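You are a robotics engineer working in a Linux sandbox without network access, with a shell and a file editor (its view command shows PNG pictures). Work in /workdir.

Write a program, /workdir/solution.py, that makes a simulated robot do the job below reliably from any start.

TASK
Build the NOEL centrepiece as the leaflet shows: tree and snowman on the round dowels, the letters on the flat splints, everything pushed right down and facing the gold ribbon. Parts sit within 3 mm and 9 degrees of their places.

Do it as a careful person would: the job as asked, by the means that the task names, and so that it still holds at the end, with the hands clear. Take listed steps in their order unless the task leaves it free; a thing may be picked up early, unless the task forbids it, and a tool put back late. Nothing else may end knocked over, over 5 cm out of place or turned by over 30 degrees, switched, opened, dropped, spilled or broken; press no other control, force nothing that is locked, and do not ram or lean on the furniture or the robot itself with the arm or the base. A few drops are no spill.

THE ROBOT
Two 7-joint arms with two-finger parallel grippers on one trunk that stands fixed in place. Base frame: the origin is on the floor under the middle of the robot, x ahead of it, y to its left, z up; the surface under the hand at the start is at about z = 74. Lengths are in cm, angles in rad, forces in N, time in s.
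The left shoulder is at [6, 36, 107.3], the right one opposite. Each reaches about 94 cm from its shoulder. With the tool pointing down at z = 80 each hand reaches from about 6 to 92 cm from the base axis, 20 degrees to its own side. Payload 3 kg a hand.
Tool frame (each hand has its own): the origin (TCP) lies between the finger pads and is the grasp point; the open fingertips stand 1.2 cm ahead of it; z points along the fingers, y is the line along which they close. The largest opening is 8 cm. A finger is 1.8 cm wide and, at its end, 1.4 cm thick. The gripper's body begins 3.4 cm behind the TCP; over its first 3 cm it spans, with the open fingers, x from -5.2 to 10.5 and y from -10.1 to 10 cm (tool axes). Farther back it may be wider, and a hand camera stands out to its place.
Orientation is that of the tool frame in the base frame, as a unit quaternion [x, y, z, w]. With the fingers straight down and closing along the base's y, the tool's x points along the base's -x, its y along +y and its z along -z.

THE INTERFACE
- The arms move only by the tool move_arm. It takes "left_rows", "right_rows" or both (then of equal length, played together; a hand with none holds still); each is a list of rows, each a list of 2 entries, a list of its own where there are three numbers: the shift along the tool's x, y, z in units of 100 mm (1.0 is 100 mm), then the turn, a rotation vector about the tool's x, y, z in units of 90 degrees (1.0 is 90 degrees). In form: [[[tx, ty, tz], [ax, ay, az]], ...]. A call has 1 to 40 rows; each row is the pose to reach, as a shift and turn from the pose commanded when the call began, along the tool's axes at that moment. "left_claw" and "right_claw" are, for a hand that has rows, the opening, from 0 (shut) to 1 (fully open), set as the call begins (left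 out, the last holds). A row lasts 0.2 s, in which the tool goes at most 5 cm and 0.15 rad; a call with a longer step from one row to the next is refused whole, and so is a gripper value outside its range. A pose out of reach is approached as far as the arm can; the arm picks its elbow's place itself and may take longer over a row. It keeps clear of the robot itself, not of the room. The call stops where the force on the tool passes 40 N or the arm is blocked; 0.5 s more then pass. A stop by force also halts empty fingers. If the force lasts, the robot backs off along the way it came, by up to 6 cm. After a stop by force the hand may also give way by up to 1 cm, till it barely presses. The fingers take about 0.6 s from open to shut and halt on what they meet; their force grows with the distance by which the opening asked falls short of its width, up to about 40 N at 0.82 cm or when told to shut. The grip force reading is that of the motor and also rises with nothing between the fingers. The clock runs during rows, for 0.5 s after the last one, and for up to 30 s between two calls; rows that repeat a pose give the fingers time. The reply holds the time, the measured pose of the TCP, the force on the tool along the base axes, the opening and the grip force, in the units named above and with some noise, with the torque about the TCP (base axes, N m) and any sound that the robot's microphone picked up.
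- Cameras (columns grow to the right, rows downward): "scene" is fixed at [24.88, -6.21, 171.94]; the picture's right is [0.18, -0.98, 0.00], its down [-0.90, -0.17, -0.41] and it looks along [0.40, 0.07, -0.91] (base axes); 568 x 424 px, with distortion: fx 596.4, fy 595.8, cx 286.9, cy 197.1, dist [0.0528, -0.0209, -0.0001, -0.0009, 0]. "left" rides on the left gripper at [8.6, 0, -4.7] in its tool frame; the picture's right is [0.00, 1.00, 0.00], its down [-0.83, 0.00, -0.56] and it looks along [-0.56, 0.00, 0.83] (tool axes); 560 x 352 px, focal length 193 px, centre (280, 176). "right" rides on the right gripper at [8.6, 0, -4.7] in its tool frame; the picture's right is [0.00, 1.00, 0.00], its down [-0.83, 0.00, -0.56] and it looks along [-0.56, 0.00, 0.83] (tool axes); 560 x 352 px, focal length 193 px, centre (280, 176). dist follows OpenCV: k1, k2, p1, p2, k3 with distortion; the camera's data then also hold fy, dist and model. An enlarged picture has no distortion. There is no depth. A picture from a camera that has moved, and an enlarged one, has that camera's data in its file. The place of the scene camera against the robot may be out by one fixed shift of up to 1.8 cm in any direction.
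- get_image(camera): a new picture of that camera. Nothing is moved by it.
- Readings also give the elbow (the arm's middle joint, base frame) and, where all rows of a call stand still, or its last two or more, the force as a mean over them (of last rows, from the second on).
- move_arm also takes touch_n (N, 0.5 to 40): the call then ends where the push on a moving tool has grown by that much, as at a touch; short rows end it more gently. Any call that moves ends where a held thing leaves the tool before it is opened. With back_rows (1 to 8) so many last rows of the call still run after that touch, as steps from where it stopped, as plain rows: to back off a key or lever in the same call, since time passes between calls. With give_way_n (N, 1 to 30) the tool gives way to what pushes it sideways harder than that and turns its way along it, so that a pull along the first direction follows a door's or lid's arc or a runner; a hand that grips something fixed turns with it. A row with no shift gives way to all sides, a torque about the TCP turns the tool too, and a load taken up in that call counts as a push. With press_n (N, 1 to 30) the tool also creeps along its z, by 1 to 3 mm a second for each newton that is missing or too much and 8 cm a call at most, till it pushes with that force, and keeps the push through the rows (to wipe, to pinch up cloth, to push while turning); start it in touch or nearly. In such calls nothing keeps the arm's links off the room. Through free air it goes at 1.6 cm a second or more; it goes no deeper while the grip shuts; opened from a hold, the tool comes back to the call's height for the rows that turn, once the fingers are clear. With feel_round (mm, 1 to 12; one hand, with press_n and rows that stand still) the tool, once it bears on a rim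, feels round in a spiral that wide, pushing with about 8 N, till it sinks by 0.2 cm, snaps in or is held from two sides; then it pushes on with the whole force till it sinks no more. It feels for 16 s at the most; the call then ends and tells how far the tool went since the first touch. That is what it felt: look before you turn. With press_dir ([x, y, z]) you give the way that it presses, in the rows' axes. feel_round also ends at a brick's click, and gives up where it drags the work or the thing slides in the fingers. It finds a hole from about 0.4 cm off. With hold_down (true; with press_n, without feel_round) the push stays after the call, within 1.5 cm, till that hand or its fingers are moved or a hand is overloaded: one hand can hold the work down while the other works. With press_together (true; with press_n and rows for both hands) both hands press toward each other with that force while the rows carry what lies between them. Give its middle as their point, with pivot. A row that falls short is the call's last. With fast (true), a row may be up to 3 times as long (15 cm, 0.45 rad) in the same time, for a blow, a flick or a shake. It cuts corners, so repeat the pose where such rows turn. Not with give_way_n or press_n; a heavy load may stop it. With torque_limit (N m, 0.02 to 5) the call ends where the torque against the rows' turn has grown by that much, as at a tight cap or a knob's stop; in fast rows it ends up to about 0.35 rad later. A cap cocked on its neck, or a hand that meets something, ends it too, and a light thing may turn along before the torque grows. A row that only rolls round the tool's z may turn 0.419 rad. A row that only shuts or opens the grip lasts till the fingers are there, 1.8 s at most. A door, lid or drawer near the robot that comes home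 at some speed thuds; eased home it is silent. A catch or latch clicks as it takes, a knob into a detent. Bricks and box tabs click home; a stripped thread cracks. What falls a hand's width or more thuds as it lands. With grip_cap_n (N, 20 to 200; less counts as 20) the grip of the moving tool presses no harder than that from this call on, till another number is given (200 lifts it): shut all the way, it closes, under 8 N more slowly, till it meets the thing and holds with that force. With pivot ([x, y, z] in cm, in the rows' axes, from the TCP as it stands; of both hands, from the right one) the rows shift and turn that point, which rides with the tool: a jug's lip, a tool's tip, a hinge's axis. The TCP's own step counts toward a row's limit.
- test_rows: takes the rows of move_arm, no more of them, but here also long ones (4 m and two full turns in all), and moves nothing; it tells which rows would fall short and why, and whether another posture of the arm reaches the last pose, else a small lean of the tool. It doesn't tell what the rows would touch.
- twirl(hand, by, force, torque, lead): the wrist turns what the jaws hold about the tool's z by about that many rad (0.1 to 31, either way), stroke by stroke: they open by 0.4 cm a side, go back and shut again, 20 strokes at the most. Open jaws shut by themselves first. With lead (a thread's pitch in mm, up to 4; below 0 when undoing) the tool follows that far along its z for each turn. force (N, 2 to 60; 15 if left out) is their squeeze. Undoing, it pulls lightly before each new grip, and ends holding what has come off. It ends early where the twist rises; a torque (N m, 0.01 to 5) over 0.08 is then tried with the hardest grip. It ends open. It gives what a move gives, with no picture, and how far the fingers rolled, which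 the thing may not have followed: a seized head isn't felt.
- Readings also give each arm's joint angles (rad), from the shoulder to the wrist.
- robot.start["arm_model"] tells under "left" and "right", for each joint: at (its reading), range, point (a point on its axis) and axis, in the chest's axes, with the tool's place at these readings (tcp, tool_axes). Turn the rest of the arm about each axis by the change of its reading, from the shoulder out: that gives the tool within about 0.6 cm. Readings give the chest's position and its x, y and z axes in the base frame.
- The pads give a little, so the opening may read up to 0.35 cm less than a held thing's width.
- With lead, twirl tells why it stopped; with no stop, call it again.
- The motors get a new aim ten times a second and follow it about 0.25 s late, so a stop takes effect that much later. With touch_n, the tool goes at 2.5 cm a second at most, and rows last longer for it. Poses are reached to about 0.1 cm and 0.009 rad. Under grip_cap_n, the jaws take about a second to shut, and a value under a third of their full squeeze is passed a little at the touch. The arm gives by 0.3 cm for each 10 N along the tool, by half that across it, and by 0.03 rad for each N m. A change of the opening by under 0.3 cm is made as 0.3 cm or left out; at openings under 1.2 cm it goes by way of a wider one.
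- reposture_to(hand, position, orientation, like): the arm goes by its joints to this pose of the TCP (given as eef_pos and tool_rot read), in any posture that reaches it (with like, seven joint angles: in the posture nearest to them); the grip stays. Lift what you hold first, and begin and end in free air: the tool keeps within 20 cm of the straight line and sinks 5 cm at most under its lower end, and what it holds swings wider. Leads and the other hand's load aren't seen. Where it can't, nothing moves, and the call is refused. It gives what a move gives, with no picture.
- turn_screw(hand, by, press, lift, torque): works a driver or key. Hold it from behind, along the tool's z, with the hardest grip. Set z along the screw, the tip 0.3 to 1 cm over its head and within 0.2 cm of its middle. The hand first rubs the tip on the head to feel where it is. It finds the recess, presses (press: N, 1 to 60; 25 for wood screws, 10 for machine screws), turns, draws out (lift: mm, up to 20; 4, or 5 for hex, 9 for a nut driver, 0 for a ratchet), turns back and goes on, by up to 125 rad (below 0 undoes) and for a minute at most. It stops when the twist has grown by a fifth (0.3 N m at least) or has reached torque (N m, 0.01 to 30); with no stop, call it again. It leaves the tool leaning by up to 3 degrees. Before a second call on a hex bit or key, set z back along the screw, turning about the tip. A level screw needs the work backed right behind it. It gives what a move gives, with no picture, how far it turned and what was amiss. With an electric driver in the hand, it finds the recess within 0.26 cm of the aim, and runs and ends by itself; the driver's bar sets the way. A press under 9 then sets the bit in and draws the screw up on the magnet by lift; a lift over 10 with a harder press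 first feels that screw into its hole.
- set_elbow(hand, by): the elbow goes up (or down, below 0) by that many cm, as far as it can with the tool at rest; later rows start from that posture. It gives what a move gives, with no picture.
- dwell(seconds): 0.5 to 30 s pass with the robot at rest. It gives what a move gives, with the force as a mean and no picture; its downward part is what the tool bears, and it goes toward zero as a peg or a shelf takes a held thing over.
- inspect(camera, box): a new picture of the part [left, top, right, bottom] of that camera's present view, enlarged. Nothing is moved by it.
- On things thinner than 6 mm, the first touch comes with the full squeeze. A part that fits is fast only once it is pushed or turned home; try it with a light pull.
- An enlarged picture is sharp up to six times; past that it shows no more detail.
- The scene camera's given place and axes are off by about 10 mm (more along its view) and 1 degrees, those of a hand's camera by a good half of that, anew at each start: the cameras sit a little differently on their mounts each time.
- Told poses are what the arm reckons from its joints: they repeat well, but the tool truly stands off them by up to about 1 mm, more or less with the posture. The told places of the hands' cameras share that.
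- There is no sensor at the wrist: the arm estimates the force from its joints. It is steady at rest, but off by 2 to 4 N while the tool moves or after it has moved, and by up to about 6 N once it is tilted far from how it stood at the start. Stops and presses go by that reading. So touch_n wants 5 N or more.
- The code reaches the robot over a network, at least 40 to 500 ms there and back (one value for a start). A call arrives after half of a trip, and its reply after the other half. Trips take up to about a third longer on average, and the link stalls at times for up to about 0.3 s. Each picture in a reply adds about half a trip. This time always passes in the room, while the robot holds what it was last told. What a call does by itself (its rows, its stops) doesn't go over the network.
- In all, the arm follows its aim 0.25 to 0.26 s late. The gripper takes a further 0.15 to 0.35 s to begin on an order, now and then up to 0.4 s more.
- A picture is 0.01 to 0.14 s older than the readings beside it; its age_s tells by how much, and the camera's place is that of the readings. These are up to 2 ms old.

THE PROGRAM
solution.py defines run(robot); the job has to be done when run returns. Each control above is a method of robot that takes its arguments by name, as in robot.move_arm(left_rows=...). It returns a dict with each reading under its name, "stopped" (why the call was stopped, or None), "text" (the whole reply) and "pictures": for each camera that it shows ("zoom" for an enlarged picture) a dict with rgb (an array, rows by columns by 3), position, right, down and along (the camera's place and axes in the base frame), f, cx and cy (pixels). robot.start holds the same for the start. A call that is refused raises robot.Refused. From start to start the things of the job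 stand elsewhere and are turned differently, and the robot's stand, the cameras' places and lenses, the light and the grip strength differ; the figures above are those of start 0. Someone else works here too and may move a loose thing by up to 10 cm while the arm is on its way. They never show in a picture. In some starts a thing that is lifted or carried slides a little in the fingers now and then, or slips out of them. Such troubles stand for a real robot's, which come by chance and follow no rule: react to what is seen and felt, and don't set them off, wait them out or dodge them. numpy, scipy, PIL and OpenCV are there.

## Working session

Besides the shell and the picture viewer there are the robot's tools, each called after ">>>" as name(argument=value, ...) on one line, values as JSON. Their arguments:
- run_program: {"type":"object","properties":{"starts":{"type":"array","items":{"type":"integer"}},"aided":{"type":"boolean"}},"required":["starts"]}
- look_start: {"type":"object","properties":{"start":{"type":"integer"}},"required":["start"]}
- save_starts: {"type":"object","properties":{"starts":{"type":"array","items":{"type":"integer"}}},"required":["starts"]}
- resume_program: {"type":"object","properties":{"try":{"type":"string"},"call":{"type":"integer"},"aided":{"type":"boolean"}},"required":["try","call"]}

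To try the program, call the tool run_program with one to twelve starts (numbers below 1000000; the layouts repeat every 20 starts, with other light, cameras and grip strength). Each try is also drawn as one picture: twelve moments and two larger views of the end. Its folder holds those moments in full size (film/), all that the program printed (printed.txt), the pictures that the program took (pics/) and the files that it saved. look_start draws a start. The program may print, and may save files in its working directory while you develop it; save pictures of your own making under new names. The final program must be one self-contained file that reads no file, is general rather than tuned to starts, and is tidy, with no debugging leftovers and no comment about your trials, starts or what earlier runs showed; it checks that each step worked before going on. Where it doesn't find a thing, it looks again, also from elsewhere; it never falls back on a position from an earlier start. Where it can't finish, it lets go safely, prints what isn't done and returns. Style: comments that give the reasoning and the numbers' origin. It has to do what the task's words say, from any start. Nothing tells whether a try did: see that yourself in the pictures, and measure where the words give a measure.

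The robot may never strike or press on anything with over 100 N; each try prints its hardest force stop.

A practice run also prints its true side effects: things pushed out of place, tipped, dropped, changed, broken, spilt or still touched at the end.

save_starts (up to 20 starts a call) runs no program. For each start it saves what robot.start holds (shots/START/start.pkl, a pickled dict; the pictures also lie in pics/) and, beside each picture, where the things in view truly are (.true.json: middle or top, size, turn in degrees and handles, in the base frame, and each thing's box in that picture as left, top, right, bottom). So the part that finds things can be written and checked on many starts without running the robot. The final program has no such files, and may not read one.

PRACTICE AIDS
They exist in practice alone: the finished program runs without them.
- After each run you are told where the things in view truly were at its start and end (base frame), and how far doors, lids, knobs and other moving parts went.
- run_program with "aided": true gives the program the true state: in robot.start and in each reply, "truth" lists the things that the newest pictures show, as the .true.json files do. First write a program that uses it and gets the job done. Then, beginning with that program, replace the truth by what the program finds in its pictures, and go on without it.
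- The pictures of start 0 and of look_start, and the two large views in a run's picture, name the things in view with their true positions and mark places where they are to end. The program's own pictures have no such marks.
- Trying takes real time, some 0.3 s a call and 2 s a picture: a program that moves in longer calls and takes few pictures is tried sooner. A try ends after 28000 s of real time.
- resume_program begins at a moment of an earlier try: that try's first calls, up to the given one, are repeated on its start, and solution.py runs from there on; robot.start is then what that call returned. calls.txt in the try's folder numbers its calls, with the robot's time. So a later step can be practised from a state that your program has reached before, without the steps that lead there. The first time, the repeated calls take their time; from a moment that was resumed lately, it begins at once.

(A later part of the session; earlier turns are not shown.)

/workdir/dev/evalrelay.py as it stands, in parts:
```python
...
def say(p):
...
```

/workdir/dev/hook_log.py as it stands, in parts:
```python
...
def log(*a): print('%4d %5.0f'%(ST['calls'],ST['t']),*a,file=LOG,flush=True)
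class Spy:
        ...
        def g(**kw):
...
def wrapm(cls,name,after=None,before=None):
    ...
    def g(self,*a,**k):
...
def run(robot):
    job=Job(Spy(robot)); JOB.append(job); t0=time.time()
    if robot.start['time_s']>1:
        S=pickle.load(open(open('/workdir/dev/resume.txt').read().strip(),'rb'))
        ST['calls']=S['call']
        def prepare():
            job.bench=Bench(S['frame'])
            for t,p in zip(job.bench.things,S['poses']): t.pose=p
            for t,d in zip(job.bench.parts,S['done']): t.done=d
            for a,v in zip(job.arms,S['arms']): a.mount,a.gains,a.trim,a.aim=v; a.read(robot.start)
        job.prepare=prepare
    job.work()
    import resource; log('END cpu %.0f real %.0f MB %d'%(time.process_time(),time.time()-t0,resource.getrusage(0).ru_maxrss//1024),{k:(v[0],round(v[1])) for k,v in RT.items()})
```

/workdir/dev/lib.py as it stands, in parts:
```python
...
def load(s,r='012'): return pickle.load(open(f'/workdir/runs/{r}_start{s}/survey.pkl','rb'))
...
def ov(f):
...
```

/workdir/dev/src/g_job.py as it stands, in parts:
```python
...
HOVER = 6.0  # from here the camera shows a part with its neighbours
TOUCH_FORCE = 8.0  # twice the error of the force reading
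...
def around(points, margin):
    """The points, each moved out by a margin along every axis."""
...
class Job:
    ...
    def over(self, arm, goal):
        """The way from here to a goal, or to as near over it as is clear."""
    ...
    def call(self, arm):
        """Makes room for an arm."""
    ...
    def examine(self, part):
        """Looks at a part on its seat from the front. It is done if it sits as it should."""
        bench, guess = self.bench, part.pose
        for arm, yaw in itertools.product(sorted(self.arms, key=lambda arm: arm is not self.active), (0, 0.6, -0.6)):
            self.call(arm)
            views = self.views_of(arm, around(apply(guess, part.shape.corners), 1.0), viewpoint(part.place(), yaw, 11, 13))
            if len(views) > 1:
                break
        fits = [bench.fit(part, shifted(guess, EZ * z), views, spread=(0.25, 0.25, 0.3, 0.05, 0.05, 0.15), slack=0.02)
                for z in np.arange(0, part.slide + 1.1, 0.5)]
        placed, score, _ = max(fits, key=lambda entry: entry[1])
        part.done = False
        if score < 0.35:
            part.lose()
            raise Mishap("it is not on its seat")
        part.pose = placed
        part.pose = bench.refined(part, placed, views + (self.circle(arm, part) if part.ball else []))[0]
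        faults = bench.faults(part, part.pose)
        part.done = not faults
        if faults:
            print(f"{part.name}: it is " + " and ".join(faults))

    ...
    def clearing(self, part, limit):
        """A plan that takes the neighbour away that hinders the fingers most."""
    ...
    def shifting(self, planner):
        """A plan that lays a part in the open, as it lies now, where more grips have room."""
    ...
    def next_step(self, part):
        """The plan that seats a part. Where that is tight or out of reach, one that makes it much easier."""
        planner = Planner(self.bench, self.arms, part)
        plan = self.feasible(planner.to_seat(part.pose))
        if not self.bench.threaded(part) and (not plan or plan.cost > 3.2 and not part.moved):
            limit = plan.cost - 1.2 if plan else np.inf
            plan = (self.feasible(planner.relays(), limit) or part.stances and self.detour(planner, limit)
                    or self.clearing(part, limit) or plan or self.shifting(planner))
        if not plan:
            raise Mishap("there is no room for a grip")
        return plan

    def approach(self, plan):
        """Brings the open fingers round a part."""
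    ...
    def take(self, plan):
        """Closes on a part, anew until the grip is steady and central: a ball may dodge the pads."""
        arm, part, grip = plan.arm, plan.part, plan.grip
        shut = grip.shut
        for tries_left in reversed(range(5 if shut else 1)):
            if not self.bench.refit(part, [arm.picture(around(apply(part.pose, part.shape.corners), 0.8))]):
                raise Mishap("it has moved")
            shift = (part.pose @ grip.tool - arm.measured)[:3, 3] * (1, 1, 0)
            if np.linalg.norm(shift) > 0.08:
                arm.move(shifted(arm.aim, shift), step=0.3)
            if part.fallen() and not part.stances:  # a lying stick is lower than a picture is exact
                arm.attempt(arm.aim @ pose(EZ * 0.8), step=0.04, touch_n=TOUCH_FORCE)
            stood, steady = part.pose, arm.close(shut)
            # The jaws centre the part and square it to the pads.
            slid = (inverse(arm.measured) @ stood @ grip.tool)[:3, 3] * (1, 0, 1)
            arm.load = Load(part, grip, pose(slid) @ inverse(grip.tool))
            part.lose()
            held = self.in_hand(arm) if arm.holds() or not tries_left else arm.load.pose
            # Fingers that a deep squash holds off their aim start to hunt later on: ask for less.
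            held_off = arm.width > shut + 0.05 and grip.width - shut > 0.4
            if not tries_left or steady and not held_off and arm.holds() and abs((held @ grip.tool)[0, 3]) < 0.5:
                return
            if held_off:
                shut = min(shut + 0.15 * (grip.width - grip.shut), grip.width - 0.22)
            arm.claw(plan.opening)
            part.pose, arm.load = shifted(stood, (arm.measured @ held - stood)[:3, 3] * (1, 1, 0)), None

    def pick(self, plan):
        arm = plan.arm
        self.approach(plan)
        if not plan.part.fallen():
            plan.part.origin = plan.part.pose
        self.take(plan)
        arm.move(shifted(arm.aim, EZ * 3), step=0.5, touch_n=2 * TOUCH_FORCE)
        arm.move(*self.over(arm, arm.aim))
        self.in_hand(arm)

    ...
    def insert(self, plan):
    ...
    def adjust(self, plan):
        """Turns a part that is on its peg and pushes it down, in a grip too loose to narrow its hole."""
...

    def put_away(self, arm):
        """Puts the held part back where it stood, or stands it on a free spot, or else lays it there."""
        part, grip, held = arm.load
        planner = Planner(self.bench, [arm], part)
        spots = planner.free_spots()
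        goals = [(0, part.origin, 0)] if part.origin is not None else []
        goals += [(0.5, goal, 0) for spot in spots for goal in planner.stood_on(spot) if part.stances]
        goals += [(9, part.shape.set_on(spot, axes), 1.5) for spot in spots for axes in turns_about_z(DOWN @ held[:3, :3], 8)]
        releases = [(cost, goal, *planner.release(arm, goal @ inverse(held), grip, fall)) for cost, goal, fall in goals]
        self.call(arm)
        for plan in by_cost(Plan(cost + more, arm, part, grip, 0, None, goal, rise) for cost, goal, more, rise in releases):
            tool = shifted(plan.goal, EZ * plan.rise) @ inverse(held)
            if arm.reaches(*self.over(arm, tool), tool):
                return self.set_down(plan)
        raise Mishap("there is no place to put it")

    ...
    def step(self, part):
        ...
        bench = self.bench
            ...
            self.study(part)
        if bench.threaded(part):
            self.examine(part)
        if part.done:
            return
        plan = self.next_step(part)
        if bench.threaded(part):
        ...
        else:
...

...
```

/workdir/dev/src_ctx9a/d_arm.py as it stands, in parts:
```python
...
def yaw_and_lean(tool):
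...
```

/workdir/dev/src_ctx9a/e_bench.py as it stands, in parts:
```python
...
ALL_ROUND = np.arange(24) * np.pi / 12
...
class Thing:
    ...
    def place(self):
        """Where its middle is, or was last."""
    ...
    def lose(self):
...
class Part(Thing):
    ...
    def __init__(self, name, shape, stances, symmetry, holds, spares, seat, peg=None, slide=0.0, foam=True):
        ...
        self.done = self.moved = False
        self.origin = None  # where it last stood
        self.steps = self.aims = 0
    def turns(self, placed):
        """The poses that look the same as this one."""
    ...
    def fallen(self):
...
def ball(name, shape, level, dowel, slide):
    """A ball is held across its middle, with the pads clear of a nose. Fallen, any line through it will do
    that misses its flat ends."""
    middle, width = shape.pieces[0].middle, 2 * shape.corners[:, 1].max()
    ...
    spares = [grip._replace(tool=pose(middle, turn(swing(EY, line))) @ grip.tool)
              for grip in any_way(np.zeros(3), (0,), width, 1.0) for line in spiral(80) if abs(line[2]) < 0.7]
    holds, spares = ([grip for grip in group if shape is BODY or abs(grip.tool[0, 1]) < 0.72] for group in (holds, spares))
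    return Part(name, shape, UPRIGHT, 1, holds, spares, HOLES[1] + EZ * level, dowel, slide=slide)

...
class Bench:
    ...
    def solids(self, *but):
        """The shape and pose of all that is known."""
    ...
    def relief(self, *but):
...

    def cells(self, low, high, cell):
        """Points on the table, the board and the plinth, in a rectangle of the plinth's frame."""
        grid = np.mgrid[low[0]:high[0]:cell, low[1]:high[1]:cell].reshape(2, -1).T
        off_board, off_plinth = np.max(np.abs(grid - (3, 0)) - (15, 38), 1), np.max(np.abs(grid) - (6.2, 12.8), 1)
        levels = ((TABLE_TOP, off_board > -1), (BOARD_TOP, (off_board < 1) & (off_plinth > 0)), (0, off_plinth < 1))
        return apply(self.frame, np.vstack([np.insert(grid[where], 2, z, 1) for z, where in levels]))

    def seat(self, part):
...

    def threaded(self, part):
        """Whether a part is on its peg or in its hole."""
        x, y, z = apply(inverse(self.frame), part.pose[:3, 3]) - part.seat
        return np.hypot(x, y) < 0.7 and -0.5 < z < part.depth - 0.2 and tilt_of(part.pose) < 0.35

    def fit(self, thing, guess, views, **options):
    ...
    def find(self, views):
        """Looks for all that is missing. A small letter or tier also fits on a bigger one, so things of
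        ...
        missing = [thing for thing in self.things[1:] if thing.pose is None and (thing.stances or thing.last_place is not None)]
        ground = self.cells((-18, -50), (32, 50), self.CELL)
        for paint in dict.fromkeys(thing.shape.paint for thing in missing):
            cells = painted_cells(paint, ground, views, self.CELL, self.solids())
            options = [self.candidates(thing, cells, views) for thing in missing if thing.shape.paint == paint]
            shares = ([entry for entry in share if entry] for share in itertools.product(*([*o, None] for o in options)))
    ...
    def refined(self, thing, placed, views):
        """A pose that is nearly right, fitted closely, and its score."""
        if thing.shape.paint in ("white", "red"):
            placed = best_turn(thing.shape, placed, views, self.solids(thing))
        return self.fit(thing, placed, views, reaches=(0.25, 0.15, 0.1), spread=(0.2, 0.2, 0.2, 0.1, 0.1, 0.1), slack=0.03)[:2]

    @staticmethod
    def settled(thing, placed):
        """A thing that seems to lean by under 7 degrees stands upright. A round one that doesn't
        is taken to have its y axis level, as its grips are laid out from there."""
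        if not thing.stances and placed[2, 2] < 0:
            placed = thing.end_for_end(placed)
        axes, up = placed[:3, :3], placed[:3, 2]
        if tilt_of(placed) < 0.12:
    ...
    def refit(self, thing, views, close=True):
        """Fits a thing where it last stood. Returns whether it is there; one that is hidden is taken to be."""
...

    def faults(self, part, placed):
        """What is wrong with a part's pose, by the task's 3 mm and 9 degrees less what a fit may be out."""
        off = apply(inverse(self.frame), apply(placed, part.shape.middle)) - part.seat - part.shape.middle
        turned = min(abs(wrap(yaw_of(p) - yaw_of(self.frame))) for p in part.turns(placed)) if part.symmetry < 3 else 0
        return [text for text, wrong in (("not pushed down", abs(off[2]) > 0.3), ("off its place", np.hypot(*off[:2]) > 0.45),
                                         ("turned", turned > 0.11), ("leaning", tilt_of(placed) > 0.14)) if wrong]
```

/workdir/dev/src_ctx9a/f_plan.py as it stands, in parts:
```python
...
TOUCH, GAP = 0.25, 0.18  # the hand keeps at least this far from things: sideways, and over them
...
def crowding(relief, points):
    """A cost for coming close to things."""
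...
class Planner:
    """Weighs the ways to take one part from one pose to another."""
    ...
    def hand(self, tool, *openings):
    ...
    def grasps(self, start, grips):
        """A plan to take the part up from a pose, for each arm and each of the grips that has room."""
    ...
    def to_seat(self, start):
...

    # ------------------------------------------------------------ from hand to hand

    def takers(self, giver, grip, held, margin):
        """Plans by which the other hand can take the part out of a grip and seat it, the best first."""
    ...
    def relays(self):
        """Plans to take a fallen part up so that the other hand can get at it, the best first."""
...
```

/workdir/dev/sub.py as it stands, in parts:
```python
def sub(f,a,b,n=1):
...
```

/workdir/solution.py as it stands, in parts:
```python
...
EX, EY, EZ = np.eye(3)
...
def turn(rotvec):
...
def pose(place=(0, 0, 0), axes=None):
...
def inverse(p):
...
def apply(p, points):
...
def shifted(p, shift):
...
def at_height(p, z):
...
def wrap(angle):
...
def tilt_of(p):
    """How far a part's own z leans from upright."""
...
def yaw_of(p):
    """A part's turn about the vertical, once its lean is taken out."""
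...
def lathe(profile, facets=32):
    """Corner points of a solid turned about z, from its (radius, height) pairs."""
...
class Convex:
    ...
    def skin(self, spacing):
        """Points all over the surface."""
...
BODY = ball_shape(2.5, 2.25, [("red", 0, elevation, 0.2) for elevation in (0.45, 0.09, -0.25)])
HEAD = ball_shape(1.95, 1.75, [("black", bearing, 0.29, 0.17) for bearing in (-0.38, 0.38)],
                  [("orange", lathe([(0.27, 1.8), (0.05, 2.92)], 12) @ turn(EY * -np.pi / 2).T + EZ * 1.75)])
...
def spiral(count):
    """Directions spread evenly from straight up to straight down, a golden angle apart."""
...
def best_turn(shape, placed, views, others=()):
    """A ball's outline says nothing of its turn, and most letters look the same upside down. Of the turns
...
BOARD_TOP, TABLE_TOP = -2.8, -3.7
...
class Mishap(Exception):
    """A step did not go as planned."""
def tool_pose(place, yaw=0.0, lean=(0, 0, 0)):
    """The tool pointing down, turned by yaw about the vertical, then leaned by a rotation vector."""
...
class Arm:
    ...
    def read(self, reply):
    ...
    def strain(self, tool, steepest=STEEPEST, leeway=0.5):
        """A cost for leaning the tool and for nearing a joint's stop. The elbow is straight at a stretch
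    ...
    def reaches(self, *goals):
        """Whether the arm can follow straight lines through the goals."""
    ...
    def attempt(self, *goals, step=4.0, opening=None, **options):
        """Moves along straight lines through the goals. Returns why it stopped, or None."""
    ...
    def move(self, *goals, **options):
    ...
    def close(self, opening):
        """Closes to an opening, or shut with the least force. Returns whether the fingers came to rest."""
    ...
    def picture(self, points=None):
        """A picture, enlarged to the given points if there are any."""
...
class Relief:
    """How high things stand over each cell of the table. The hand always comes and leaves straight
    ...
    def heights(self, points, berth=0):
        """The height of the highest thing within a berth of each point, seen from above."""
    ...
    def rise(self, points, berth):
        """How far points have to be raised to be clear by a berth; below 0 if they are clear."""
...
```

```bash
cd /workdir; ls shots | head -30; python3 - <<'EOF'
import json,glob
for f in sorted(glob.glob('/workdir/shots/*/pics/*scene*.true.json'))[:3]:
    d=json.load(open(f)); print(f)
    for t in (d if isinstance(d,list) else d.get('things',d)):
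        if any(k in str(t.get('name')) for k in ('table','board','desk','bench')): print(t)
    print([t.get('name') for t in (d if isinstance(d,list) else d.get('things',d))])
EOF
cat dev/evalrelay.py; cat dev/lib.py | head -60; sed -n 1,146p dev/src/b_shape.py | grep -n "def \|class "
```

```text
0
1
10
11
12
13
14
15
16
17
18
19
2
3
4
5
6
7
8
9
/workdir/shots/0/pics/000_scene.true.json
['round bamboo dowel', 'round bamboo dowel', 'flat bamboo splint', 'flat bamboo splint', 'flat bamboo splint', 'flat bamboo splint', 'largest green tree tier', 'large green tree tier', 'small green tree tier', 'smallest green tree tier', 'gold tree star', 'snowman body', 'snowman head', 'black snowman hat', 'red letter n', 'red letter o']
/workdir/shots/1/pics/000_scene.true.json
['round bamboo dowel', 'round bamboo dowel', 'flat bamboo splint', 'flat bamboo splint', 'flat bamboo splint', 'flat bamboo splint', 'largest green tree tier', 'large green tree tier', 'small green tree tier', 'smallest green tree tier', 'gold tree star', 'snowman body', 'snowman head', 'black snowman hat', 'red letter n', 'red letter o']
/workdir/shots/10/pics/000_scene.true.json
['round bamboo dowel', 'round bamboo dowel', 'flat bamboo splint', 'flat bamboo splint', 'flat bamboo splint', 'flat bamboo splint', 'largest green tree tier', 'large green tree tier', 'small green tree tier', 'smallest green tree tier', 'gold tree star', 'snowman body', 'snowman head', 'black snowman hat', 'red letter n', 'red letter o']
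from lib import *
import time,os
from evalmem import survey_views
class R:
    start={n+k:v for n in('left','right') for k,v in (('_tool_rot',[0,1,0,0]),('_eef_pos',[50,0,100]),('_contact_force',[0,0,0]),('_gripper_width',8),('_grasp_force',0),('_joint angles',[0]*7))}
arms=[]; arms+=[Arm(R,'left',arms),Arm(R,'right',arms)]
def bench_of(s):
    f=f'/tmp/bench_{s}.pkl'
    if not os.path.exists(f):
        D,views=survey_views(s); b=Bench(D['cal']['left']['plinth']); b.find(views)
        print('missing',[t.name for t in b.things if t.pose is None])
        pickle.dump((b.frame,[t.pose for t in b.things]),open(f,'wb'))
    fr,ps=pickle.load(open(f,'rb')); b=Bench(fr)
    for t,p in zip(b.things,ps): t.pose=p
    return b
def say(p):
    g=p.grip.tool
    return f"{p.arm.name[0]} c {p.cost:.1f} w {p.grip.width:.1f} at {(g[:3,3]+.3*g[:3,2]).round(1)}"
def lean(t): return round(np.degrees(np.arccos(np.clip(-t[2,2],-1,1))))
if __name__=='__main__':
    b=bench_of(int(sys.argv[1])); rng=np.random.default_rng(int(sys.argv[1])); only=sys.argv[2:]
    for k,part in enumerate(b.parts):
        if not only or str(k) in only:
          sh=part.shape
          downs=list(resting_sides(sh)) if not part.ball else [EX,EY,-EX,EZ,unit((1,0,1)),unit((0,1,1)),unit((1,1,-1)),unit((-1,1,0)),unit((-1,.5,.4)),unit((-1,.5,-.3))]
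          kept=[]
          for d in downs:
            if d[2]<-0.9 or any(ax@d@o>0.95 for o in kept for ax in turns_about_z(np.eye(3),part.symmetry)): continue
            kept.append(d)
            spot=Planner(b,arms,part).free_spots()[0]
            ax=turn(EZ*rng.uniform(0,6.28))@turn(swing(d,-EZ)); m=ax@sh.middle
            part.pose=b.settled(part,pose(spot-(*m[:2],(sh.corners@ax[2]).min()),ax))
            t0=time.process_time(); P=Planner(b,arms,part); D=P.to_seat(part.pose); t1=time.process_time()
            r=next(P.relays(),None); t2=time.process_time()
            s=''
            if r:
                c,mine,tp=P.meetings(r.arm,r.grip,inverse(r.grip.tool))[0]
                s=f"RELAY {say(r)} lean {lean(r.start@r.grip.tool)} -> {say(tp)} meet {c:.1f} leans {lean(mine)},{lean(mine@inverse(r.grip.tool)@tp.grip.tool)} seat {lean(tp.goal@tp.grip.tool)}"
            if not r and not D:
                g=P.grasps(part.pose,part.grips+part.spares); L=[(f[0],s2[0]) for sp in P.free_spots(1) for goal in P.stood_on(sp) for f in [P.plans(g,[goal])] if f for s2 in [P.to_seat(goal)] if s2]
                s='NO RELAY; grasps %d detour %s'%(len(g),sorted((round(float(p.cost),1),round(float(q.cost),1)) for p,q in L)[:3])+' %.0fs'%(time.process_time()-t2)
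            print(f"{part.name[4:]:15s} down {d.round(1)}",f"DIRECT {D[0].cost:.1f}" if D else '-',s or 'NO RELAY','%.0f+%.0fs'%(t1-t0,t2-t1),flush=True)
        part.pose=b.seat(part); part.done=True
import sys,glob,pickle
G={}
for f in sorted(glob.glob('/workdir/dev/src/*.py')): exec(compile(open(f).read(),f,'exec'),globals())
np.set_printoptions(precision=3,suppress=True,linewidth=200)
class FakeArm:
    def __init__(s,mount,width=8,gains=None): s.mount=mount; s.width=width; s.load=None; s.gains=np.ones(3) if gains is None else gains
def mkview(d,mount,gains=None):
    cam=d['tool']@MOUNT
    return View(dict(position=cam[:3,3],right=cam[:3,0],down=cam[:3,1],along=cam[:3,2],f=d['f'],cx=d['middle'][0],cy=d['middle'][1],rgb=d['rgb']),FakeArm(mount,d['opening'],gains))
STARTS=(0,2,4,7,10,11,15,19)
def load(s,r='012'): return pickle.load(open(f'/workdir/runs/{r}_start{s}/survey.pkl','rb'))
KIT={p.name:p for p in kit()}
def view_of(d):
    rgb=cv2.imdecode(d['jpg'],1)
    v=View.__new__(View); v.tool,v.camera,v.f,v.middle,v.rgb,v.opening,v.gains=d['tool'],d['camera'],d['f'],d['middle'],rgb,d['opening'],d['gains']
    v.height,v.width=rgb.shape[:2]; v.maps={}
    v.load=d['load'] and Load(KIT[d['load'][0]],None,d['load'][1])
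    return v
def ov(f):
    d=pickle.load(open(f,'rb')); b=Bench(d['frame']); T={t.name:t for t in b.things}
    if 'others' in d:
        for n,p in d['others']: T[n].pose=p
        d['part']=T[d['thing']]
    else:
        for t,p in zip(b.things,d['poses']): t.pose=p
        for t,p in zip(b.parts,d['done']): t.done=p
    d['views']=[view_of(v) for v in d['views']]; d['bench']=b; d['T']=T
    return d
def draw(shape,placed,view,others=(),warp=np.eye(4),img=None):
    if img is None: img=np.ascontiguousarray(np.uint8(np.clip(view.rgb,0,255)))
    index,crease,points,pixels,normals=outline(shape,warp@placed,view,[*others,*in_the_way(view,shape)])
    if len(index)<2: return img
    off,sure=find_edges(view,pixels,normals,shape.paints[index],crease,0.08*np.median(view.scale(points)))
    for p,s in zip(pixels,sure):
        cv2.circle(img,tuple(int(round(x)) for x in p*16),24,(0,255,255) if s>0.5 else (255,0,255),-1,cv2.LINE_AA,4)
    return img
def sheet(ims,cols,out='/tmp/m.png',scale=1):
    H=max(i.shape[0] for i in ims); W=max(i.shape[1] for i in ims)
    ims=[np.pad(i,((0,H-i.shape[0]),(0,W-i.shape[1]),(0,0))) for i in ims]
    ims+=[ims[0]*0]*(-len(ims)%cols)
    m=np.vstack([np.hstack(ims[k:k+cols]) for k in range(0,len(ims),cols)])
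    cv2.imwrite(out,cv2.resize(m,None,fx=scale,fy=scale,interpolation=cv2.INTER_AREA)[...,::-1])
18:def box(low, high):
22:def lathe(profile, facets=32):
28:def prism(outline, thickness):
33:class Convex:
34:    def __init__(self, corners, paint=None):
42:    def distance(self, points):
46:    def hides(self, eye, points):
57:    def edges(self, spacing):
70:    def skin(self, spacing):
81:class Shape:
86:    def __init__(self, pieces, marks=(), bands=(), spacing=0.2):
123:    def set_on(self, spot, axes):
127:    def distance(self, points):
130:    def holds(self, points):
134:    def hides(self, eye, points):
137:    def visible(self, eye):
```

```bash
cd /workdir/dev; sed -n 33,146p src/b_shape.py; sed -n 1,30p src/c_xplinth.py; cat evalfind.py
```

```text
class Convex:
    def __init__(self, corners, paint=None):
        self.hull, self.paint = ConvexHull(corners), paint
        self.corners = self.hull.points[self.hull.vertices]
        planes = np.unique(self.hull.equations.round(5), axis=0)
        self.normals, self.offsets = planes[:, :3], planes[:, 3]
        self.middle = self.corners.mean(0)
        self.radius = np.linalg.norm(corners - self.middle, axis=1).max()

    def distance(self, points):
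        """How far points lie outside, below 0 for those inside; a little short round corners."""
        return (points @ self.normals.T + self.offsets).max(-1)

    def hides(self, eye, points):
        """Which points have this piece between themselves and the eye."""
        rays = points - eye
        hidden = np.sum(np.cross(rays, self.middle - eye) ** 2, 1) < self.radius ** 2 * np.sum(rays ** 2, 1)
        if hidden.any():
            slope = rays[hidden] @ self.normals.T + 1e-12
            crossing = -(self.normals @ eye + self.offsets) / slope
            enter = np.where(slope < 0, crossing, 0).max(1, initial=0)
            hidden[hidden] = enter < np.where(slope > 0, crossing, 1).min(1, initial=1)
        return hidden

    def edges(self, spacing):
        """Rows of (point, tangent, one face's normal, the other's, length) along the edges."""
        hull, rows = self.hull, []
        for face, corner in np.argwhere(hull.neighbors > np.arange(len(hull.neighbors))[:, None]):
            first, second = hull.equations[[face, hull.neighbors[face, corner]], :3]
            if first @ second < 0.99999:
                a, b = hull.points[np.delete(hull.simplices[face], corner)]
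                length = np.linalg.norm(b - a)
                count = max(round(length / spacing), 1)
                rows += [(*(a + s * (b - a)), *((b - a) / length), *first, *second, length / count)
                         for s in (np.arange(count) + 0.5) / count]
        return np.array(rows)

    def skin(self, spacing):
        """Points all over the surface."""
        points = [self.corners]
        for a, b, c in self.hull.points[self.hull.simplices]:
            count = int(np.ceil(max(np.linalg.norm([b - a, c - a, c - b], axis=1)) / spacing * 1.5))
            steps = np.array([(i, j) for i in range(count + 1) for j in range(count + 1 - i)]) / count
            points.append(a + steps @ (b - a, c - a))
        points = np.vstack(points)
        return points[np.unique(np.round(points / spacing * 1.3), axis=0, return_index=True)[1]]


class Shape:
    """A union of painted convex pieces, with sample points on the edges that a camera can see.
    Marks are painted circles on it: (paint, middle, normal, radius). Bands are painted round its
    z axis: (paint, radius, low, high)."""

    def __init__(self, pieces, marks=(), bands=(), spacing=0.2):
        self.paint, self.marks = pieces[0][0], marks
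        self.pieces = [Convex(corners, paint) for paint, corners in pieces]
        self.corners = np.vstack([piece.corners for piece in self.pieces])
        self.middle = (self.corners.min(0) + self.corners.max(0)) / 2
        self.radius = np.linalg.norm(self.corners - self.middle, axis=1).max()
        self.skin = np.vstack([piece.skin(2 * spacing) for piece in self.pieces])
        self.core = np.vstack([(piece.corners + piece.middle) / 2 for piece in self.pieces])
        rows, paints = [], []
        for (paint, _), piece in zip(pieces, self.pieces):
            edges = piece.edges(spacing)
            # An edge that lies on an earlier piece is there already, or is none. Nor is there
            # one where a later piece carries on from either face.
            for other in self.pieces[:len(rows)]:
                edges = edges[other.distance(edges[:, :3]) > 1e-3]
            for other in self.pieces[len(rows) + 1:]:
                for a, b in ((6, 9), (9, 6)):
                    probe = edges[:, :3] + 0.02 * edges[:, a:a + 3] - 0.005 * edges[:, b:b + 3]
                    edges = edges[other.distance(probe) > 0]
            rows.append(np.c_[edges, edges[:, 6:9] + edges[:, 9:12], np.zeros(len(edges))])
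            paints += [paint] * len(edges)
        for paint, middle, normal, radius in marks:
            for out in lathe([(1, 0)], 12) @ turn(swing(EZ, normal)).T:
                rows.append([[*(middle + radius * out), *np.cross(normal, out), *normal, *normal, 0.2, *out, 1]])
                paints.append(paint)
        for paint, radius, *heights in bands:
            for (z, way), out in itertools.product(zip(heights, (-EZ, EZ)), lathe([(1, 0)])):
                rows.append([[*(radius * out + EZ * z), *np.cross(EZ, out), *out, *out, 0.4, *way, 1]])
                paints.append(paint)
        rows = np.vstack(rows)
        self.points, self.tangents, self.first, self.second = np.split(rows[:, :12], 4, 1)
        self.lengths, self.outward, self.marked = rows[:, 12], rows[:, 13:16], rows[:, 16] > 0
        self.paints = np.array([list(PAINTS).index(paint) for paint in paints])
        self.sharp = np.sum(self.first * self.second, 1) < np.cos(0.6)
        # Sight is tested just off the surface; a hole's rim lies under its chamfer.
        self.lifted = self.points + np.where(self.marked[:, None], 0.2, 0.015) * (self.first + self.second) / 2

    def set_on(self, spot, axes):
        """The pose with these axes that has its middle over a spot and its lowest corner level with it."""
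        return pose(spot - (*(axes @ self.middle)[:2], (self.corners @ axes[2]).min()), axes)

    def distance(self, points):
        return np.min([piece.distance(points) for piece in self.pieces], 0)

    def holds(self, points):
        """Whether any of the points lies well inside: a quarter of the way to a piece's middle."""
        return any(piece.distance(points).min() < piece.distance(piece.middle) / 4 for piece in self.pieces)

    def hides(self, eye, points):
        return np.any([piece.hides(eye, points) for piece in self.pieces], 0)

    def visible(self, eye):
        """The samples that show as edges from the eye, and which of them are creases, not outline."""
        rays = eye - self.points
        rays /= np.linalg.norm(rays, axis=1)[:, None]
        first, second = np.sum(rays * self.first, 1), np.sum(rays * self.second, 1)
        crease = (first > 0.1) & (second > 0.1) & self.sharp
        shown = np.where(self.marked, first > 0.4, crease | (first * second < 0))
        index = np.flatnonzero(shown & (np.abs(np.sum(rays * self.tangents, 1)) < 0.93))
        index = index[~self.hides(eye, self.lifted[index])]
        return index, crease[index]
# ---------------------------------------------------------------- the plinth and the cameras' mounts

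# The plinth's frame lies in the middle of its top, x away from the gold ribbon, y to the left.
PLINTH_SIZE = (12.4, 25.6, 2.8)
PLINTH_TOP = 77.7  # a first guess: the table's 74, the board's 0.9 and the plinth's 2.8
HOLES = np.array([[2.5, 7.19, 0], [2.5, -7.19, 0],
                  [-3.69, 10.65, 0], [-3.69, 2.56, 0], [-3.69, -3.45, 0], [-3.69, -9.09, 0]])
BORES = HOLES - (0, 0, 0.12)  # a hole turns dark under its chamfer
BOARD_TOP, TABLE_TOP = -2.8, -3.7
PLINTH = Shape([("white", box((-6.2, -12.8, BOARD_TOP), (6.2, 12.8, 0)))], spacing=0.5)
# The board, with the brackets that hold the plinth's corners.
BOARD = Shape([("dark", box((-12, -38, TABLE_TOP - 3), (18, 38, BOARD_TOP)))]
              + [("wood", box((4.0 * s, 10.2 * t, BOARD_TOP), (7.2 * s, 13.8 * t, BOARD_TOP + 0.95)))
                 for s in (-1, 1) for t in (-1, 1)], spacing=1)


def guess_plinth(views):
    """The bright rectangle of the plinth's size that has darker ground on all four sides."""
    cell, best = 0.4, (0, None)
    steps = np.arange(-45, 45, cell)
    grid = np.stack([*np.meshgrid(steps, steps, indexing="ij"), np.zeros((len(steps),) * 2)], -1)
    nx, ny, band = round(PLINTH_SIZE[0] / cell), round(PLINTH_SIZE[1] / cell), 4
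    logs = [np.log(v.rgb.min(2).astype(np.float32) + 10) for v in views]
    for yaw in np.radians(np.arange(-88, 90, 4)):
        frame = pose((52, 0, PLINTH_TOP), turn(EZ * yaw))
        score = 0
        for view, image in zip(views, logs):
            pixels = view.project(apply(frame, grid))
            flat = sample(image, pixels)
            across, along = cv2.blur(flat, (ny - band, band)), cv2.blur(flat, (band, nx - band))
# re-runs find on saved find pkls
from lib import *
import time
for f in sys.argv[1:]:
    d=ov(f); b=d['bench']
    old={t.name:t.pose for t in b.things}
    for n in d['missing']:
        t=d['T'][n]; t.last_place=t.place() if t.pose is not None else np.mean([v.tool[:3,3] for v in d['views']],0); t.pose=None
    known=[t for t in b.things if t.pose is not None]
    t0=time.process_time(); b.find(d['views'])
    print(f[-32:],'cpu %.0f'%(time.process_time()-t0),'lost',[t.name for t in known if t.pose is None or gap(t.pose,old[t.name])[0]>.2])
    for n in d['missing']:
        t=d['T'][n]
        if t.pose is None: print('   ',n,'NOT FOUND',old[n] is None)
        else: print('   ',n,t.place().round(1),'up',t.pose[:3,2].round(2),'score %.2f'%b.refined(t,t.pose,best_views(d['views'],t.place()))[1],'was',old[n] is not None and apply(old[n],t.shape.middle).round(1))
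```

```bash
cd /workdir/dev; cat > /tmp/e.py <<'EOF'
from sub import sub
sub('src/e_bench.py','''        """A pose that is nearly right, fitted closely, and its score."""
        if thing.shape.paint in ("white", "red"):
            placed = best_turn(thing.shape, placed, views, self.solids(thing))
        return self.fit(thing, placed, views, reaches=(0.25, 0.15, 0.1), spread=(0.2, 0.2, 0.2, 0.1, 0.1, 0.1), slack=0.03)[:2]
''','''        """A pose that is nearly right, fitted closely, and its score."""
        def closely(guess):
            return self.fit(thing, guess, views, reaches=(0.25, 0.15, 0.1), spread=(0.2, 0.2, 0.2, 0.1, 0.1, 0.1), slack=0.03)[:2]

        shape = thing.shape
        if shape.paint == "red":  # half a turn out, a letter still fits with two thirds of its edges
            twins = [closely(placed @ pose(shape.middle, turn(half)) @ pose(-shape.middle)) for half in np.pi * np.eye(3)]
            placed = max((placed, closely(placed)[1] + 0.03), *twins, key=lambda entry: entry[1])[0]
        if shape.paint in ("white", "red"):
            placed = best_turn(shape, placed, views, self.solids(thing))
        return closely(placed)
''')
sub('src/e_bench.py','''        ground = self.cells((-18, -50), (32, 50), self.CELL)
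''','''        ground = self.cells((-18, -50), (32, 50), self.CELL)
        tops = np.c_[ground[:, :2], self.relief(self.leaflet).heights(ground)]  # what falls may land on another thing
        ground = np.vstack([ground, tops[tops[:, 2] > ground[:, 2] + 1]])
''')
sub('src/e_bench.py','''for line in spiral(80) if abs(line[2]) < 0.7]
    holds, spares = ([grip for grip in group if shape is BODY or abs(grip.tool[0, 1]) < 0.72] for group in (holds, spares))
''','''for line in spiral(80) if abs(line[2]) < 0.8]
    if shape is HEAD:  # the nose has to be between the pads, or beside them
        holds, spares = ([grip for grip in group if abs(grip.tool[0, 1]) < 0.72 or abs(grip.tool[0, 0]) > 0.55]
                         for group in (holds, spares))
''')
sub('src/e_bench.py','''    """A ball is held across its middle, with the pads clear of a nose. Fallen, any line through it will do
    that misses its flat ends."""''','''    """A ball is held across its middle. Fallen, any line through it will do that misses its flat ends."""''')
sub('src/e_bench.py','''    def threaded(self, part):
        """Whether a part is on its peg or in its hole."""
        x, y, z = apply(inverse(self.frame), part.pose[:3, 3]) - part.seat
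        return np.hypot(x, y) < 0.7 and -0.5 < z < part.depth - 0.2 and tilt_of(part.pose) < 0.35
''','''    def turned(self, part):
        """How far a part is from facing the ribbon."""
        return min(abs(wrap(yaw_of(p) - yaw_of(self.frame))) for p in part.turns(part.pose)) if part.symmetry < 3 else 0

    def threaded(self, part):
        """Whether a part is on its peg or in its hole. A letter that is back to front has to come off again."""
        x, y, z = apply(inverse(self.frame), part.pose[:3, 3]) - part.seat
        return (np.hypot(x, y) < 0.7 and -0.5 < z < part.depth - 0.2 and tilt_of(part.pose) < 0.35
                and (part.shape.paint != "red" or self.turned(part) < 1))
''')
sub('src/e_bench.py','''    def faults(self, part, placed):
        """What is wrong with a part's pose, by the task's 3 mm and 9 degrees less what a fit may be out."""
        off = apply(inverse(self.frame), apply(placed, part.shape.middle)) - part.seat - part.shape.middle
        turned = min(abs(wrap(yaw_of(p) - yaw_of(self.frame))) for p in part.turns(placed)) if part.symmetry < 3 else 0
        return [text for text, wrong in (("not pushed down", abs(off[2]) > 0.3), ("off its place", np.hypot(*off[:2]) > 0.45),
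                                         ("turned", turned > 0.11), ("leaning", tilt_of(placed) > 0.14)) if wrong]''','''    def faults(self, part):
        """What is wrong with a part's pose, by the task's 3 mm and 9 degrees less what a fit may be out."""
        off = apply(inverse(self.frame), part.place()) - part.seat - part.shape.middle
        return [text for text, wrong in (("not pushed down", abs(off[2]) > 0.3), ("off its place", np.hypot(*off[:2]) > 0.45),
                                         ("turned", self.turned(part) > 0.11), ("leaning", tilt_of(part.pose) > 0.14)) if wrong]''')
sub('src/g_job.py','bench.faults(part, part.pose)','bench.faults(part)')
sub('src/g_job.py','''        if not plan.part.fallen():
            plan.part.origin''','''        if not plan.part.fallen() and plan.part.pose[2, 3] < self.bench.frame[2, 3] - 1:
            plan.part.origin''')
sub('src/e_bench.py','# where it last stood','# where it last stood on the board')
sub('src/f_plan.py','''    # ------------------------------------------------------------ from hand to hand
''','''    # ------------------------------------------------------------ where no grip has room

    def ways_out(self):
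        """(cost, shift) for the straight ways on which the part can slide, those that end in the open first."""
        points, found = apply(self.part.pose, self.part.shape.skin), []
        ground = points[:, 2].min()
        for way in lathe([(1, 0)], 16):
            for length in range(1, 7):
                moved = points + way * length
                # The table may end a few cm past the board.
                here, there = (self.bench.off_board(p.mean(0)) for p in (points, moved))
                if self.around.rise(moved, 0) > 0.3 or there > max(here, 2.5):
                    break
                tight = sum(self.around.heights(moved, berth).max() > ground + 0.4 for berth in (1, 2, 3))
                falls = self.around.heights(moved).min() < ground - 0.4
                found.append((tight + 1.5 * falls + 0.1 * abs(length - 3), way * length))
        return sorted(found, key=lambda entry: entry[0])

    def touches(self):
        """(cost, arm, tool pose) for the ways to set the shut fingertips on the part, over its weight if they can."""
        itself, found = Relief([(self.part.shape, self.part.pose)], 0), []
        weight = apply(self.part.pose, self.part.shape.skin.mean(0))
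        sole = np.mgrid[-0.6:0.7:0.2, -1.2:1.3:0.2, 1.2:2].reshape(3, -1).T  # the fingers' ends, less a rim of 3 mm
        for shift, yaw, lean in itertools.product(np.mgrid[-1.2:1.3:0.6, -1.2:1.3:0.6, :1].reshape(3, -1).T, ALL_ROUND[::2],
                                                  (0 * EX, *lathe([(0.3, 0)], 4))):
            tool = tool_pose(weight + shift, yaw, lean)
            tool = shifted(tool, EZ * itself.rise(self.hand(tool, 0), 0))
            points = apply(tool, sole)
            bearing = points[points[:, 2] - itself.heights(points) < 0.15]
            if len(bearing) and self.around.rise(self.hand(tool, 0), TOUCH) < -GAP:
                cost = np.linalg.norm((bearing.mean(0) - weight)[:2]) + 2 / len(bearing) + crowding(self.around, self.hand(tool, 0) + EZ * 0.1)
                found += [(cost + arm.strain(tool), arm, tool) for arm in self.arms]
        return sorted((entry for entry in found if entry[0] < np.inf), key=lambda entry: entry[0])

    def drags(self):
        """(arm, tool pose, shift) for the ways to drag the part under the fingertips, the best first."""
        pairs = itertools.product(self.ways_out(), self.touches()[:40])
        for (_, shift), (_, arm, tool) in sorted(pairs, key=lambda pair: pair[0][0] + pair[1][0]):
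            if all(self.around.rise(self.hand(tool, 0) + share * shift, TOUCH) < -GAP for share in (0.25, 0.5, 0.75, 1)):
                yield arm, tool, shift

    # ------------------------------------------------------------ from hand to hand
''')
sub('src/e_bench.py','''    def cells(self, low, high, cell):
        """Points on the table, the board and the plinth, in a rectangle of the plinth's frame."""
        grid = np.mgrid[low[0]:high[0]:cell, low[1]:high[1]:cell].reshape(2, -1).T
        off_board, off_plinth = np.max(np.abs(grid - (3, 0)) - (15, 38), 1), np.max(np.abs(grid) - (6.2, 12.8), 1)
        levels = ((TABLE_TOP, off_board > -1), (BOARD_TOP, (off_board < 1) & (off_plinth > 0)), (0, off_plinth < 1))
        return apply(self.frame, np.vstack([np.insert(grid[where], 2, z, 1) for z, where in levels]))
''','''    def off_board(self, points):
        """How far points lie outside the board, seen from above; below 0 if they are over it."""
        return np.max(np.abs(apply(inverse(self.frame), points)[..., :2] - (3, 0)) - (15, 38), -1)

    def cells(self, low, high, cell):
        """Points on the table, the board and the plinth, in a rectangle of the plinth's frame."""
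        grid = np.mgrid[low[0]:high[0]:cell, low[1]:high[1]:cell, :1].reshape(3, -1).T
        off_board, off_plinth = self.off_board(apply(self.frame, grid)), np.max(np.abs(grid[:, :2]) - (6.2, 12.8), 1)
        levels = ((TABLE_TOP, off_board > -1), (BOARD_TOP, (off_board < 1) & (off_plinth > 0)), (0, off_plinth < 1))
        return apply(self.frame, np.vstack([grid[where] + EZ * z for z, where in levels]))
''')
sub('src/g_job.py','''        """The plan that seats a part. Where that is tight or out of reach, one that makes it much easier."""''',
'''        """The plan that seats a part. Where that is tight or out of reach, one that makes it much easier, or None."""''')
sub('src/g_job.py','''                    or self.clearing(part, limit) or plan or self.shifting(planner))
        if not plan:
            raise Mishap("there is no room for a grip")
        return plan
''','''                    or self.clearing(part, limit) or plan or (None if part.moved else self.shifting(planner)))
        return plan
''')
sub('src/g_job.py','''    def put_away(self, arm):''','''    def drag(self, part):
        """Slides or rolls a part into the open under the fingertips."""
        for arm, tool, shift in itertools.islice(Planner(self.bench, self.arms, part).drags(), 0, 100, 5):
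            self.call(arm)
            way = self.over(arm, shifted(tool, EZ * HOVER))
            if arm.reaches(*way, tool, shifted(tool, shift)):
                arm.move(*way, opening=0)
                views = [arm.picture(around(apply(part.pose, part.shape.corners), 1.5))]
                seen = inverse(part.pose) @ tool
                if not self.bench.refit(part, views):
                    raise Mishap("it has moved")
                tool = pose((part.pose @ seen)[:3, 3], tool[:3, :3])
                arm.move(at_height(tool, arm.aim[2, 3]), shifted(tool, EZ * 0.6), step=1.0, touch_n=TOUCH_FORCE)
                arm.attempt(shifted(tool, EZ * -0.3), step=0.06, touch_n=TOUCH_FORCE)
                arm.attempt(arm.aim, arm.aim, shifted(arm.aim, shift), step=0.2, press_n=TOUCH_FORCE)
                part.lose()
                part.moved = False
                return arm.move(shifted(arm.aim, EZ * 3), step=0.5)
        raise Mishap("there is no room for a grip")

    def put_away(self, arm):''')
sub('src/g_job.py','''        if bench.threaded(part):
            return self.adjust(plan)
''','''        if bench.threaded(part):
            return self.adjust(plan)
        if not plan:
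            return self.drag(part)
''')
sub('src/g_job.py','''        arm, part, grip = plan.arm, plan.part, plan.grip
        self.approach(plan)
        arm.close(grip.width - 0.35''','''        if not plan:
            raise Mishap("there is no room to set it right")
        arm, part, grip = plan.arm, plan.part, plan.grip
        self.approach(plan)
        arm.close(grip.width - 0.35''')
# resume with a lost part
sub('hook_log.py','''        S=pickle.load(open(open('/workdir/dev/resume.txt').read().strip(),'rb'))
''','''        words=open('/workdir/dev/resume.txt').read().split(); S=pickle.load(open(words[0],'rb'))
''')
sub('hook_log.py','''            for a,v in zip(job.arms,S['arms']): a.mount,a.gains,a.trim,a.aim=v; a.read(robot.start)
''','''            for a,v in zip(job.arms,S['arms']): a.mount,a.gains,a.trim,a.aim=v; a.read(robot.start)
            if words[1:]:
                p=job.bench.parts[int(words[1])]; p.pose=None; p.last_place=np.array(words[2:5],float); p.steps=1
                for a in job.arms: a.aim=a.measured
                globals().get('DROPPED',set()).add(int(words[1]))
''')
sub('hook_log.py','''JOB=[]''','''wrapm(Job,'drag',lambda s,r,p: log('   dragged to',s.active.measured[:3,3],'F',s.active.force),lambda s,p: log('DRAG',p.name,p.place()))
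JOB=[]''')
EOF
PYTHONPATH=. python3 /tmp/e.py && ./build.sh hook_log.py hook_drop.py && python3 -m py_compile ../solution.py; grep -n "DROPPED\|find:" ../runs/044_start23/log.txt ../runs/044_start33/log.txt ../runs/044_start34/log.txt | cut -c1-170; ls ../runs/044_start31/ov/*find* ../runs/044_start35/ov/*find* | head -12; ls ../runs/044_start23/*.pkl
```

```text
../runs/044_start23/log.txt:3: 100    93 find: missing [] found  cpu 49
../runs/044_start23/log.txt:11: 120   150 DROPPED at [56.66 11.5  84.57]
../runs/044_start23/log.txt:13: 152   175 find: missing [] found [("the O's splint", [53.1, 14.2, 74.9], 90)] cpu 3
../runs/044_start23/log.txt:49: 297   396 DROPPED at [56.55 19.14 84.42]
../runs/044_start23/log.txt:51: 331   427 find: missing [] found [("the N's splint", [57.9, 22.0, 75.0], 90)] cpu 4
../runs/044_start23/log.txt:84: 439   576 DROPPED at [62.16 -9.18 88.21]
../runs/044_start23/log.txt:86: 473   608 find: missing [] found [('the N', [62.7, -14.3, 78.0], 0)] cpu 9
../runs/044_start33/log.txt:3: 100    92 find: missing [] found  cpu 53
../runs/044_start33/log.txt:76: 317   350 DROPPED at [ 48.54 -19.6   88.18]
../runs/044_start33/log.txt:78: 349   374 find: missing [] found [('the N', [48.0, -21.4, 77.8], 0)] cpu 14
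../runs/044_start33/log.txt:103: 432   484 DROPPED at [ 51.27 -18.62  87.37]
../runs/044_start33/log.txt:105: 464   510 find: missing [] found [('the L', [52.2, -24.5, 75.8], 90)] cpu 10
../runs/044_start33/log.txt:149: 622   725 DROPPED at [46.9  -6.31 90.93]
../runs/044_start33/log.txt:152: 657   758 find: missing [] found [('the O', [40.3, -7.4, 75.7], 90)] cpu 11
../runs/044_start33/log.txt:200: 849  1060 DROPPED at [ 44.59 -27.49  90.81]
../runs/044_start33/log.txt:202: 883  1091 find: missing [] found [('the E', [44.1, -30.3, 77.8], 0)] cpu 13
../runs/044_start34/log.txt:5: 102    96 find: missing [] found  cpu 51
../runs/044_start34/log.txt:14: 123   152 DROPPED at [57.8  19.95 96.18]
../runs/044_start34/log.txt:16: 155   178 find: missing [] found [("the snowman's dowel", [55.9, 15.9, 74.9], 90)] cpu 4
../runs/044_start34/log.txt:50: 267   329 DROPPED at [ 50.4  -14.09  92.44]
../runs/044_start34/log.txt:52: 299   354 find: missing [] found [('the body', [50.9, -14.5, 79.9], 0)] cpu 3
../runs/044_start34/log.txt:90: 468   564 DROPPED at [ 52.87 -24.55  90.88]
../runs/044_start34/log.txt:92: 500   589 find: missing [] found [('the head', [55.7, -22.9, 76.7], 91)] cpu 3
../runs/044_start31/ov/005_find.pkl
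../runs/044_start31/ov/023_find.pkl
../runs/044_start31/ov/041_find.pkl
../runs/044_start31/ov/057_find.pkl
../runs/044_start35/ov/023_find.pkl
../runs/044_start35/ov/026_find.pkl
../runs/044_start35/ov/055_find.pkl
../runs/044_start35/ov/056_find.pkl
../runs/044_start35/ov/057_find.pkl
../runs/044_start35/ov/058_find.pkl
../runs/044_start35/ov/059_find.pkl
../runs/044_start35/ov/060_find.pkl
../runs/044_start23/state_10.pkl
../runs/044_start23/state_11.pkl
../runs/044_start23/state_14.pkl
```

```bash
cd /workdir/dev; (python3 evalfind.py ../runs/044_start31/ov/057_find.pkl ../runs/044_start35/ov/055_find.pkl > /tmp/a.txt 2>&1 &) ; cat > evaldrag.py <<'EOF'
from evalrelay import *
for f in sys.argv[1:]:
    d=ov(f); b=d['bench']; part=d['T'][d['missing'][0]]
    t0=time.process_time(); P=Planner(b,arms,part)
    print(part.name,part.place(),'direct',len(P.to_seat(part.pose)),'relay',next(P.relays(),None) is not None,'%.0fs'%(time.process_time()-t0))
    t0=time.process_time()
    for arm,tool,shift in itertools.islice(P.drags(),0,20,5): print('  ',arm.name,tool[:3,3],np.degrees(yaw_and_lean(tool)[0]).round(),yaw_and_lean(tool)[1],shift)
    print('%.0fs'%(time.process_time()-t0))
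EOF
python3 evaldrag.py $(ls ../runs/044_start23/ov/*find.pkl | head -1) $(ls ../runs/044_start33/ov/*find.pkl | sed -n 3p) $(ls ../runs/044_start34/ov/*find.pkl | sed -n 3p); sleep 150; cat /tmp/a.txt
```

```text
the O's splint [53.089 14.165 74.869] direct 0 relay False 0s
1s
the O [40.303 -7.447 75.722] direct 0 relay False 0s
   right [40.297 -7.452 77.925] 90.0 [ 0. -0.  0.] [-2.121  2.121  0.   ]
   right [40.297 -7.452 77.925] 90.0 [ 0. -0.  0.] [-3.696  1.531  0.   ]
   left [40.297 -7.452 77.925] -90.0 [ 0. -0.  0.] [-3.  0.  0.]
   right [40.297 -7.452 77.925] 90.0 [ 0. -0.  0.] [-3.536  3.536  0.   ]
2s
the head [ 55.711 -22.872  76.719] direct 0 relay False 10s
   right [ 55.417 -22.562  79.842] 60.0 [ 0. -0.  0.] [3. 0. 0.]
   right [ 55.417 -22.562  79.842] 60.0 [ 0. -0.  0.] [ 2.772 -1.148  0.   ]
   right [ 55.417 -22.562  79.824] 150.0 [ 0. -0.  0.] [ 2.121 -2.121  0.   ]
   right [ 55.417 -22.562  79.824] -30.0 [ 0. -0.  0.] [ 1.148 -2.772  0.   ]
2s
```

```bash
cd /workdir/dev; cat /tmp/a.txt; cat > /tmp/t.py <<'EOF'
from evalrelay import *
import glob
d=ov(sorted(glob.glob('../runs/044_start23/ov/*find.pkl'))[0]); b=d['bench']; part=d['T'][d['missing'][0]]
P=Planner(b,arms,part); print(b.frame[:3,3], apply(part.pose,part.shape.corners).round(2)[:, 2]); print(P.ways_out()[:3]); print(len(P.touches()))
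d=ov(sorted(glob.glob('../runs/044_start34/ov/*find.pkl'))[2]); b=d['bench']; part=d['T'][d['missing'][0]]
P=Planner(b,arms,part); print(part.pose[:3,:3]); g=P.grasps(part.pose,part.spares); print(len(part.spares),len(g))
for p in g[:8]: print(say(p),p.grip.tool[:3,1],(part.pose@p.grip.tool)[:3,1],lean(part.pose@p.grip.tool),len(list(P.takers(p.arm,p.grip,inverse(p.grip.tool),0))))
EOF
PYTHONPATH=. python3 /tmp/t.py
```

```text
runs/044_start31/ov/057_find.pkl cpu 170 lost []
    the E [ 44.1 -15.6  78.5] up [-0.22  0.77  0.6 ] score 0.89 was [ 44.1 -15.6  78.5]
runs/044_start35/ov/055_find.pkl cpu 3 lost []
    the head [ 50.6 -33.1  82.9] up [0. 0. 1.] score 0.88 was FalseTraceback (most recent call last):
  File "/tmp/t.py", line 1, in <module>
    from evalrelay import *
  File "/workdir/dev/evalrelay.py", line 1, in <module>
    from lib import *
  File "/workdir/dev/lib.py", line 3, in <module>
    for f in sorted(glob.glob('/workdir/dev/src/*.py')): exec(compile(open(f).read(),f,'exec'),globals())
                                                         ~~~~^^^^^^^^^^^^^^^^^^^^^^^^^^^^^^^^^^^^^^^^^^^^
  File "/workdir/dev/src/a_head.py", line 6, in <module>
    import cv2
ModuleNotFoundError: No module named 'cv2'
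```

```bash
cd /workdir/dev; cp /tmp/t.py t.py; python3 t.py
```

```text
[60.873  5.015 77.679] [74.71 74.71 74.73 74.73 75.01 75.01 75.03 75.03 74.8  74.8  74.81 74.82 74.92 74.93 74.94 74.94]
[(np.float64(0.1), array([-2.828, -2.828,  0.   ])), (np.float64(1.0), array([-2.772,  1.148,  0.   ])), (np.float64(1.0), array([-2.772, -1.148,  0.   ]))]
0
[[-0.714  0.036 -0.7  ]
 [ 0.7   -0.011 -0.714]
 [-0.033 -0.999 -0.017]]
2112 18
r c 0.5 w 3.9 at [-0.   0.   1.8] [ 0.724 -0.159  0.671] [-0.992  0.029  0.123] 15 0
r c 0.7 w 3.9 at [-0.   0.   1.8] [ 0.683 -0.112 -0.722] [0.013 0.995 0.102] 13 0
r c 0.8 w 3.9 at [-0.  -0.   1.8] [ 0.724 -0.159  0.671] [-0.992  0.029  0.123] 29 0
r c 1.0 w 3.9 at [-0.   0.   1.8] [ 0.683 -0.112 -0.722] [0.013 0.995 0.102] 27 0
r c 1.3 w 3.9 at [ 0.  -0.4  1.6] [ 0.724 -0.159  0.671] [-0.992  0.029  0.123] 15 0
r c 1.5 w 3.9 at [-0.1 -0.4  1.7] [ 0.683 -0.112 -0.722] [0.013 0.995 0.102] 13 0
r c 1.5 w 3.9 at [-0.   0.   1.8] [ 0.683 -0.112 -0.722] [0.013 0.995 0.102] 42 0
r c 1.6 w 3.9 at [ 0.1 -0.3  1.6] [ 0.724 -0.159  0.671] [-0.992  0.029  0.123] 29 0
```

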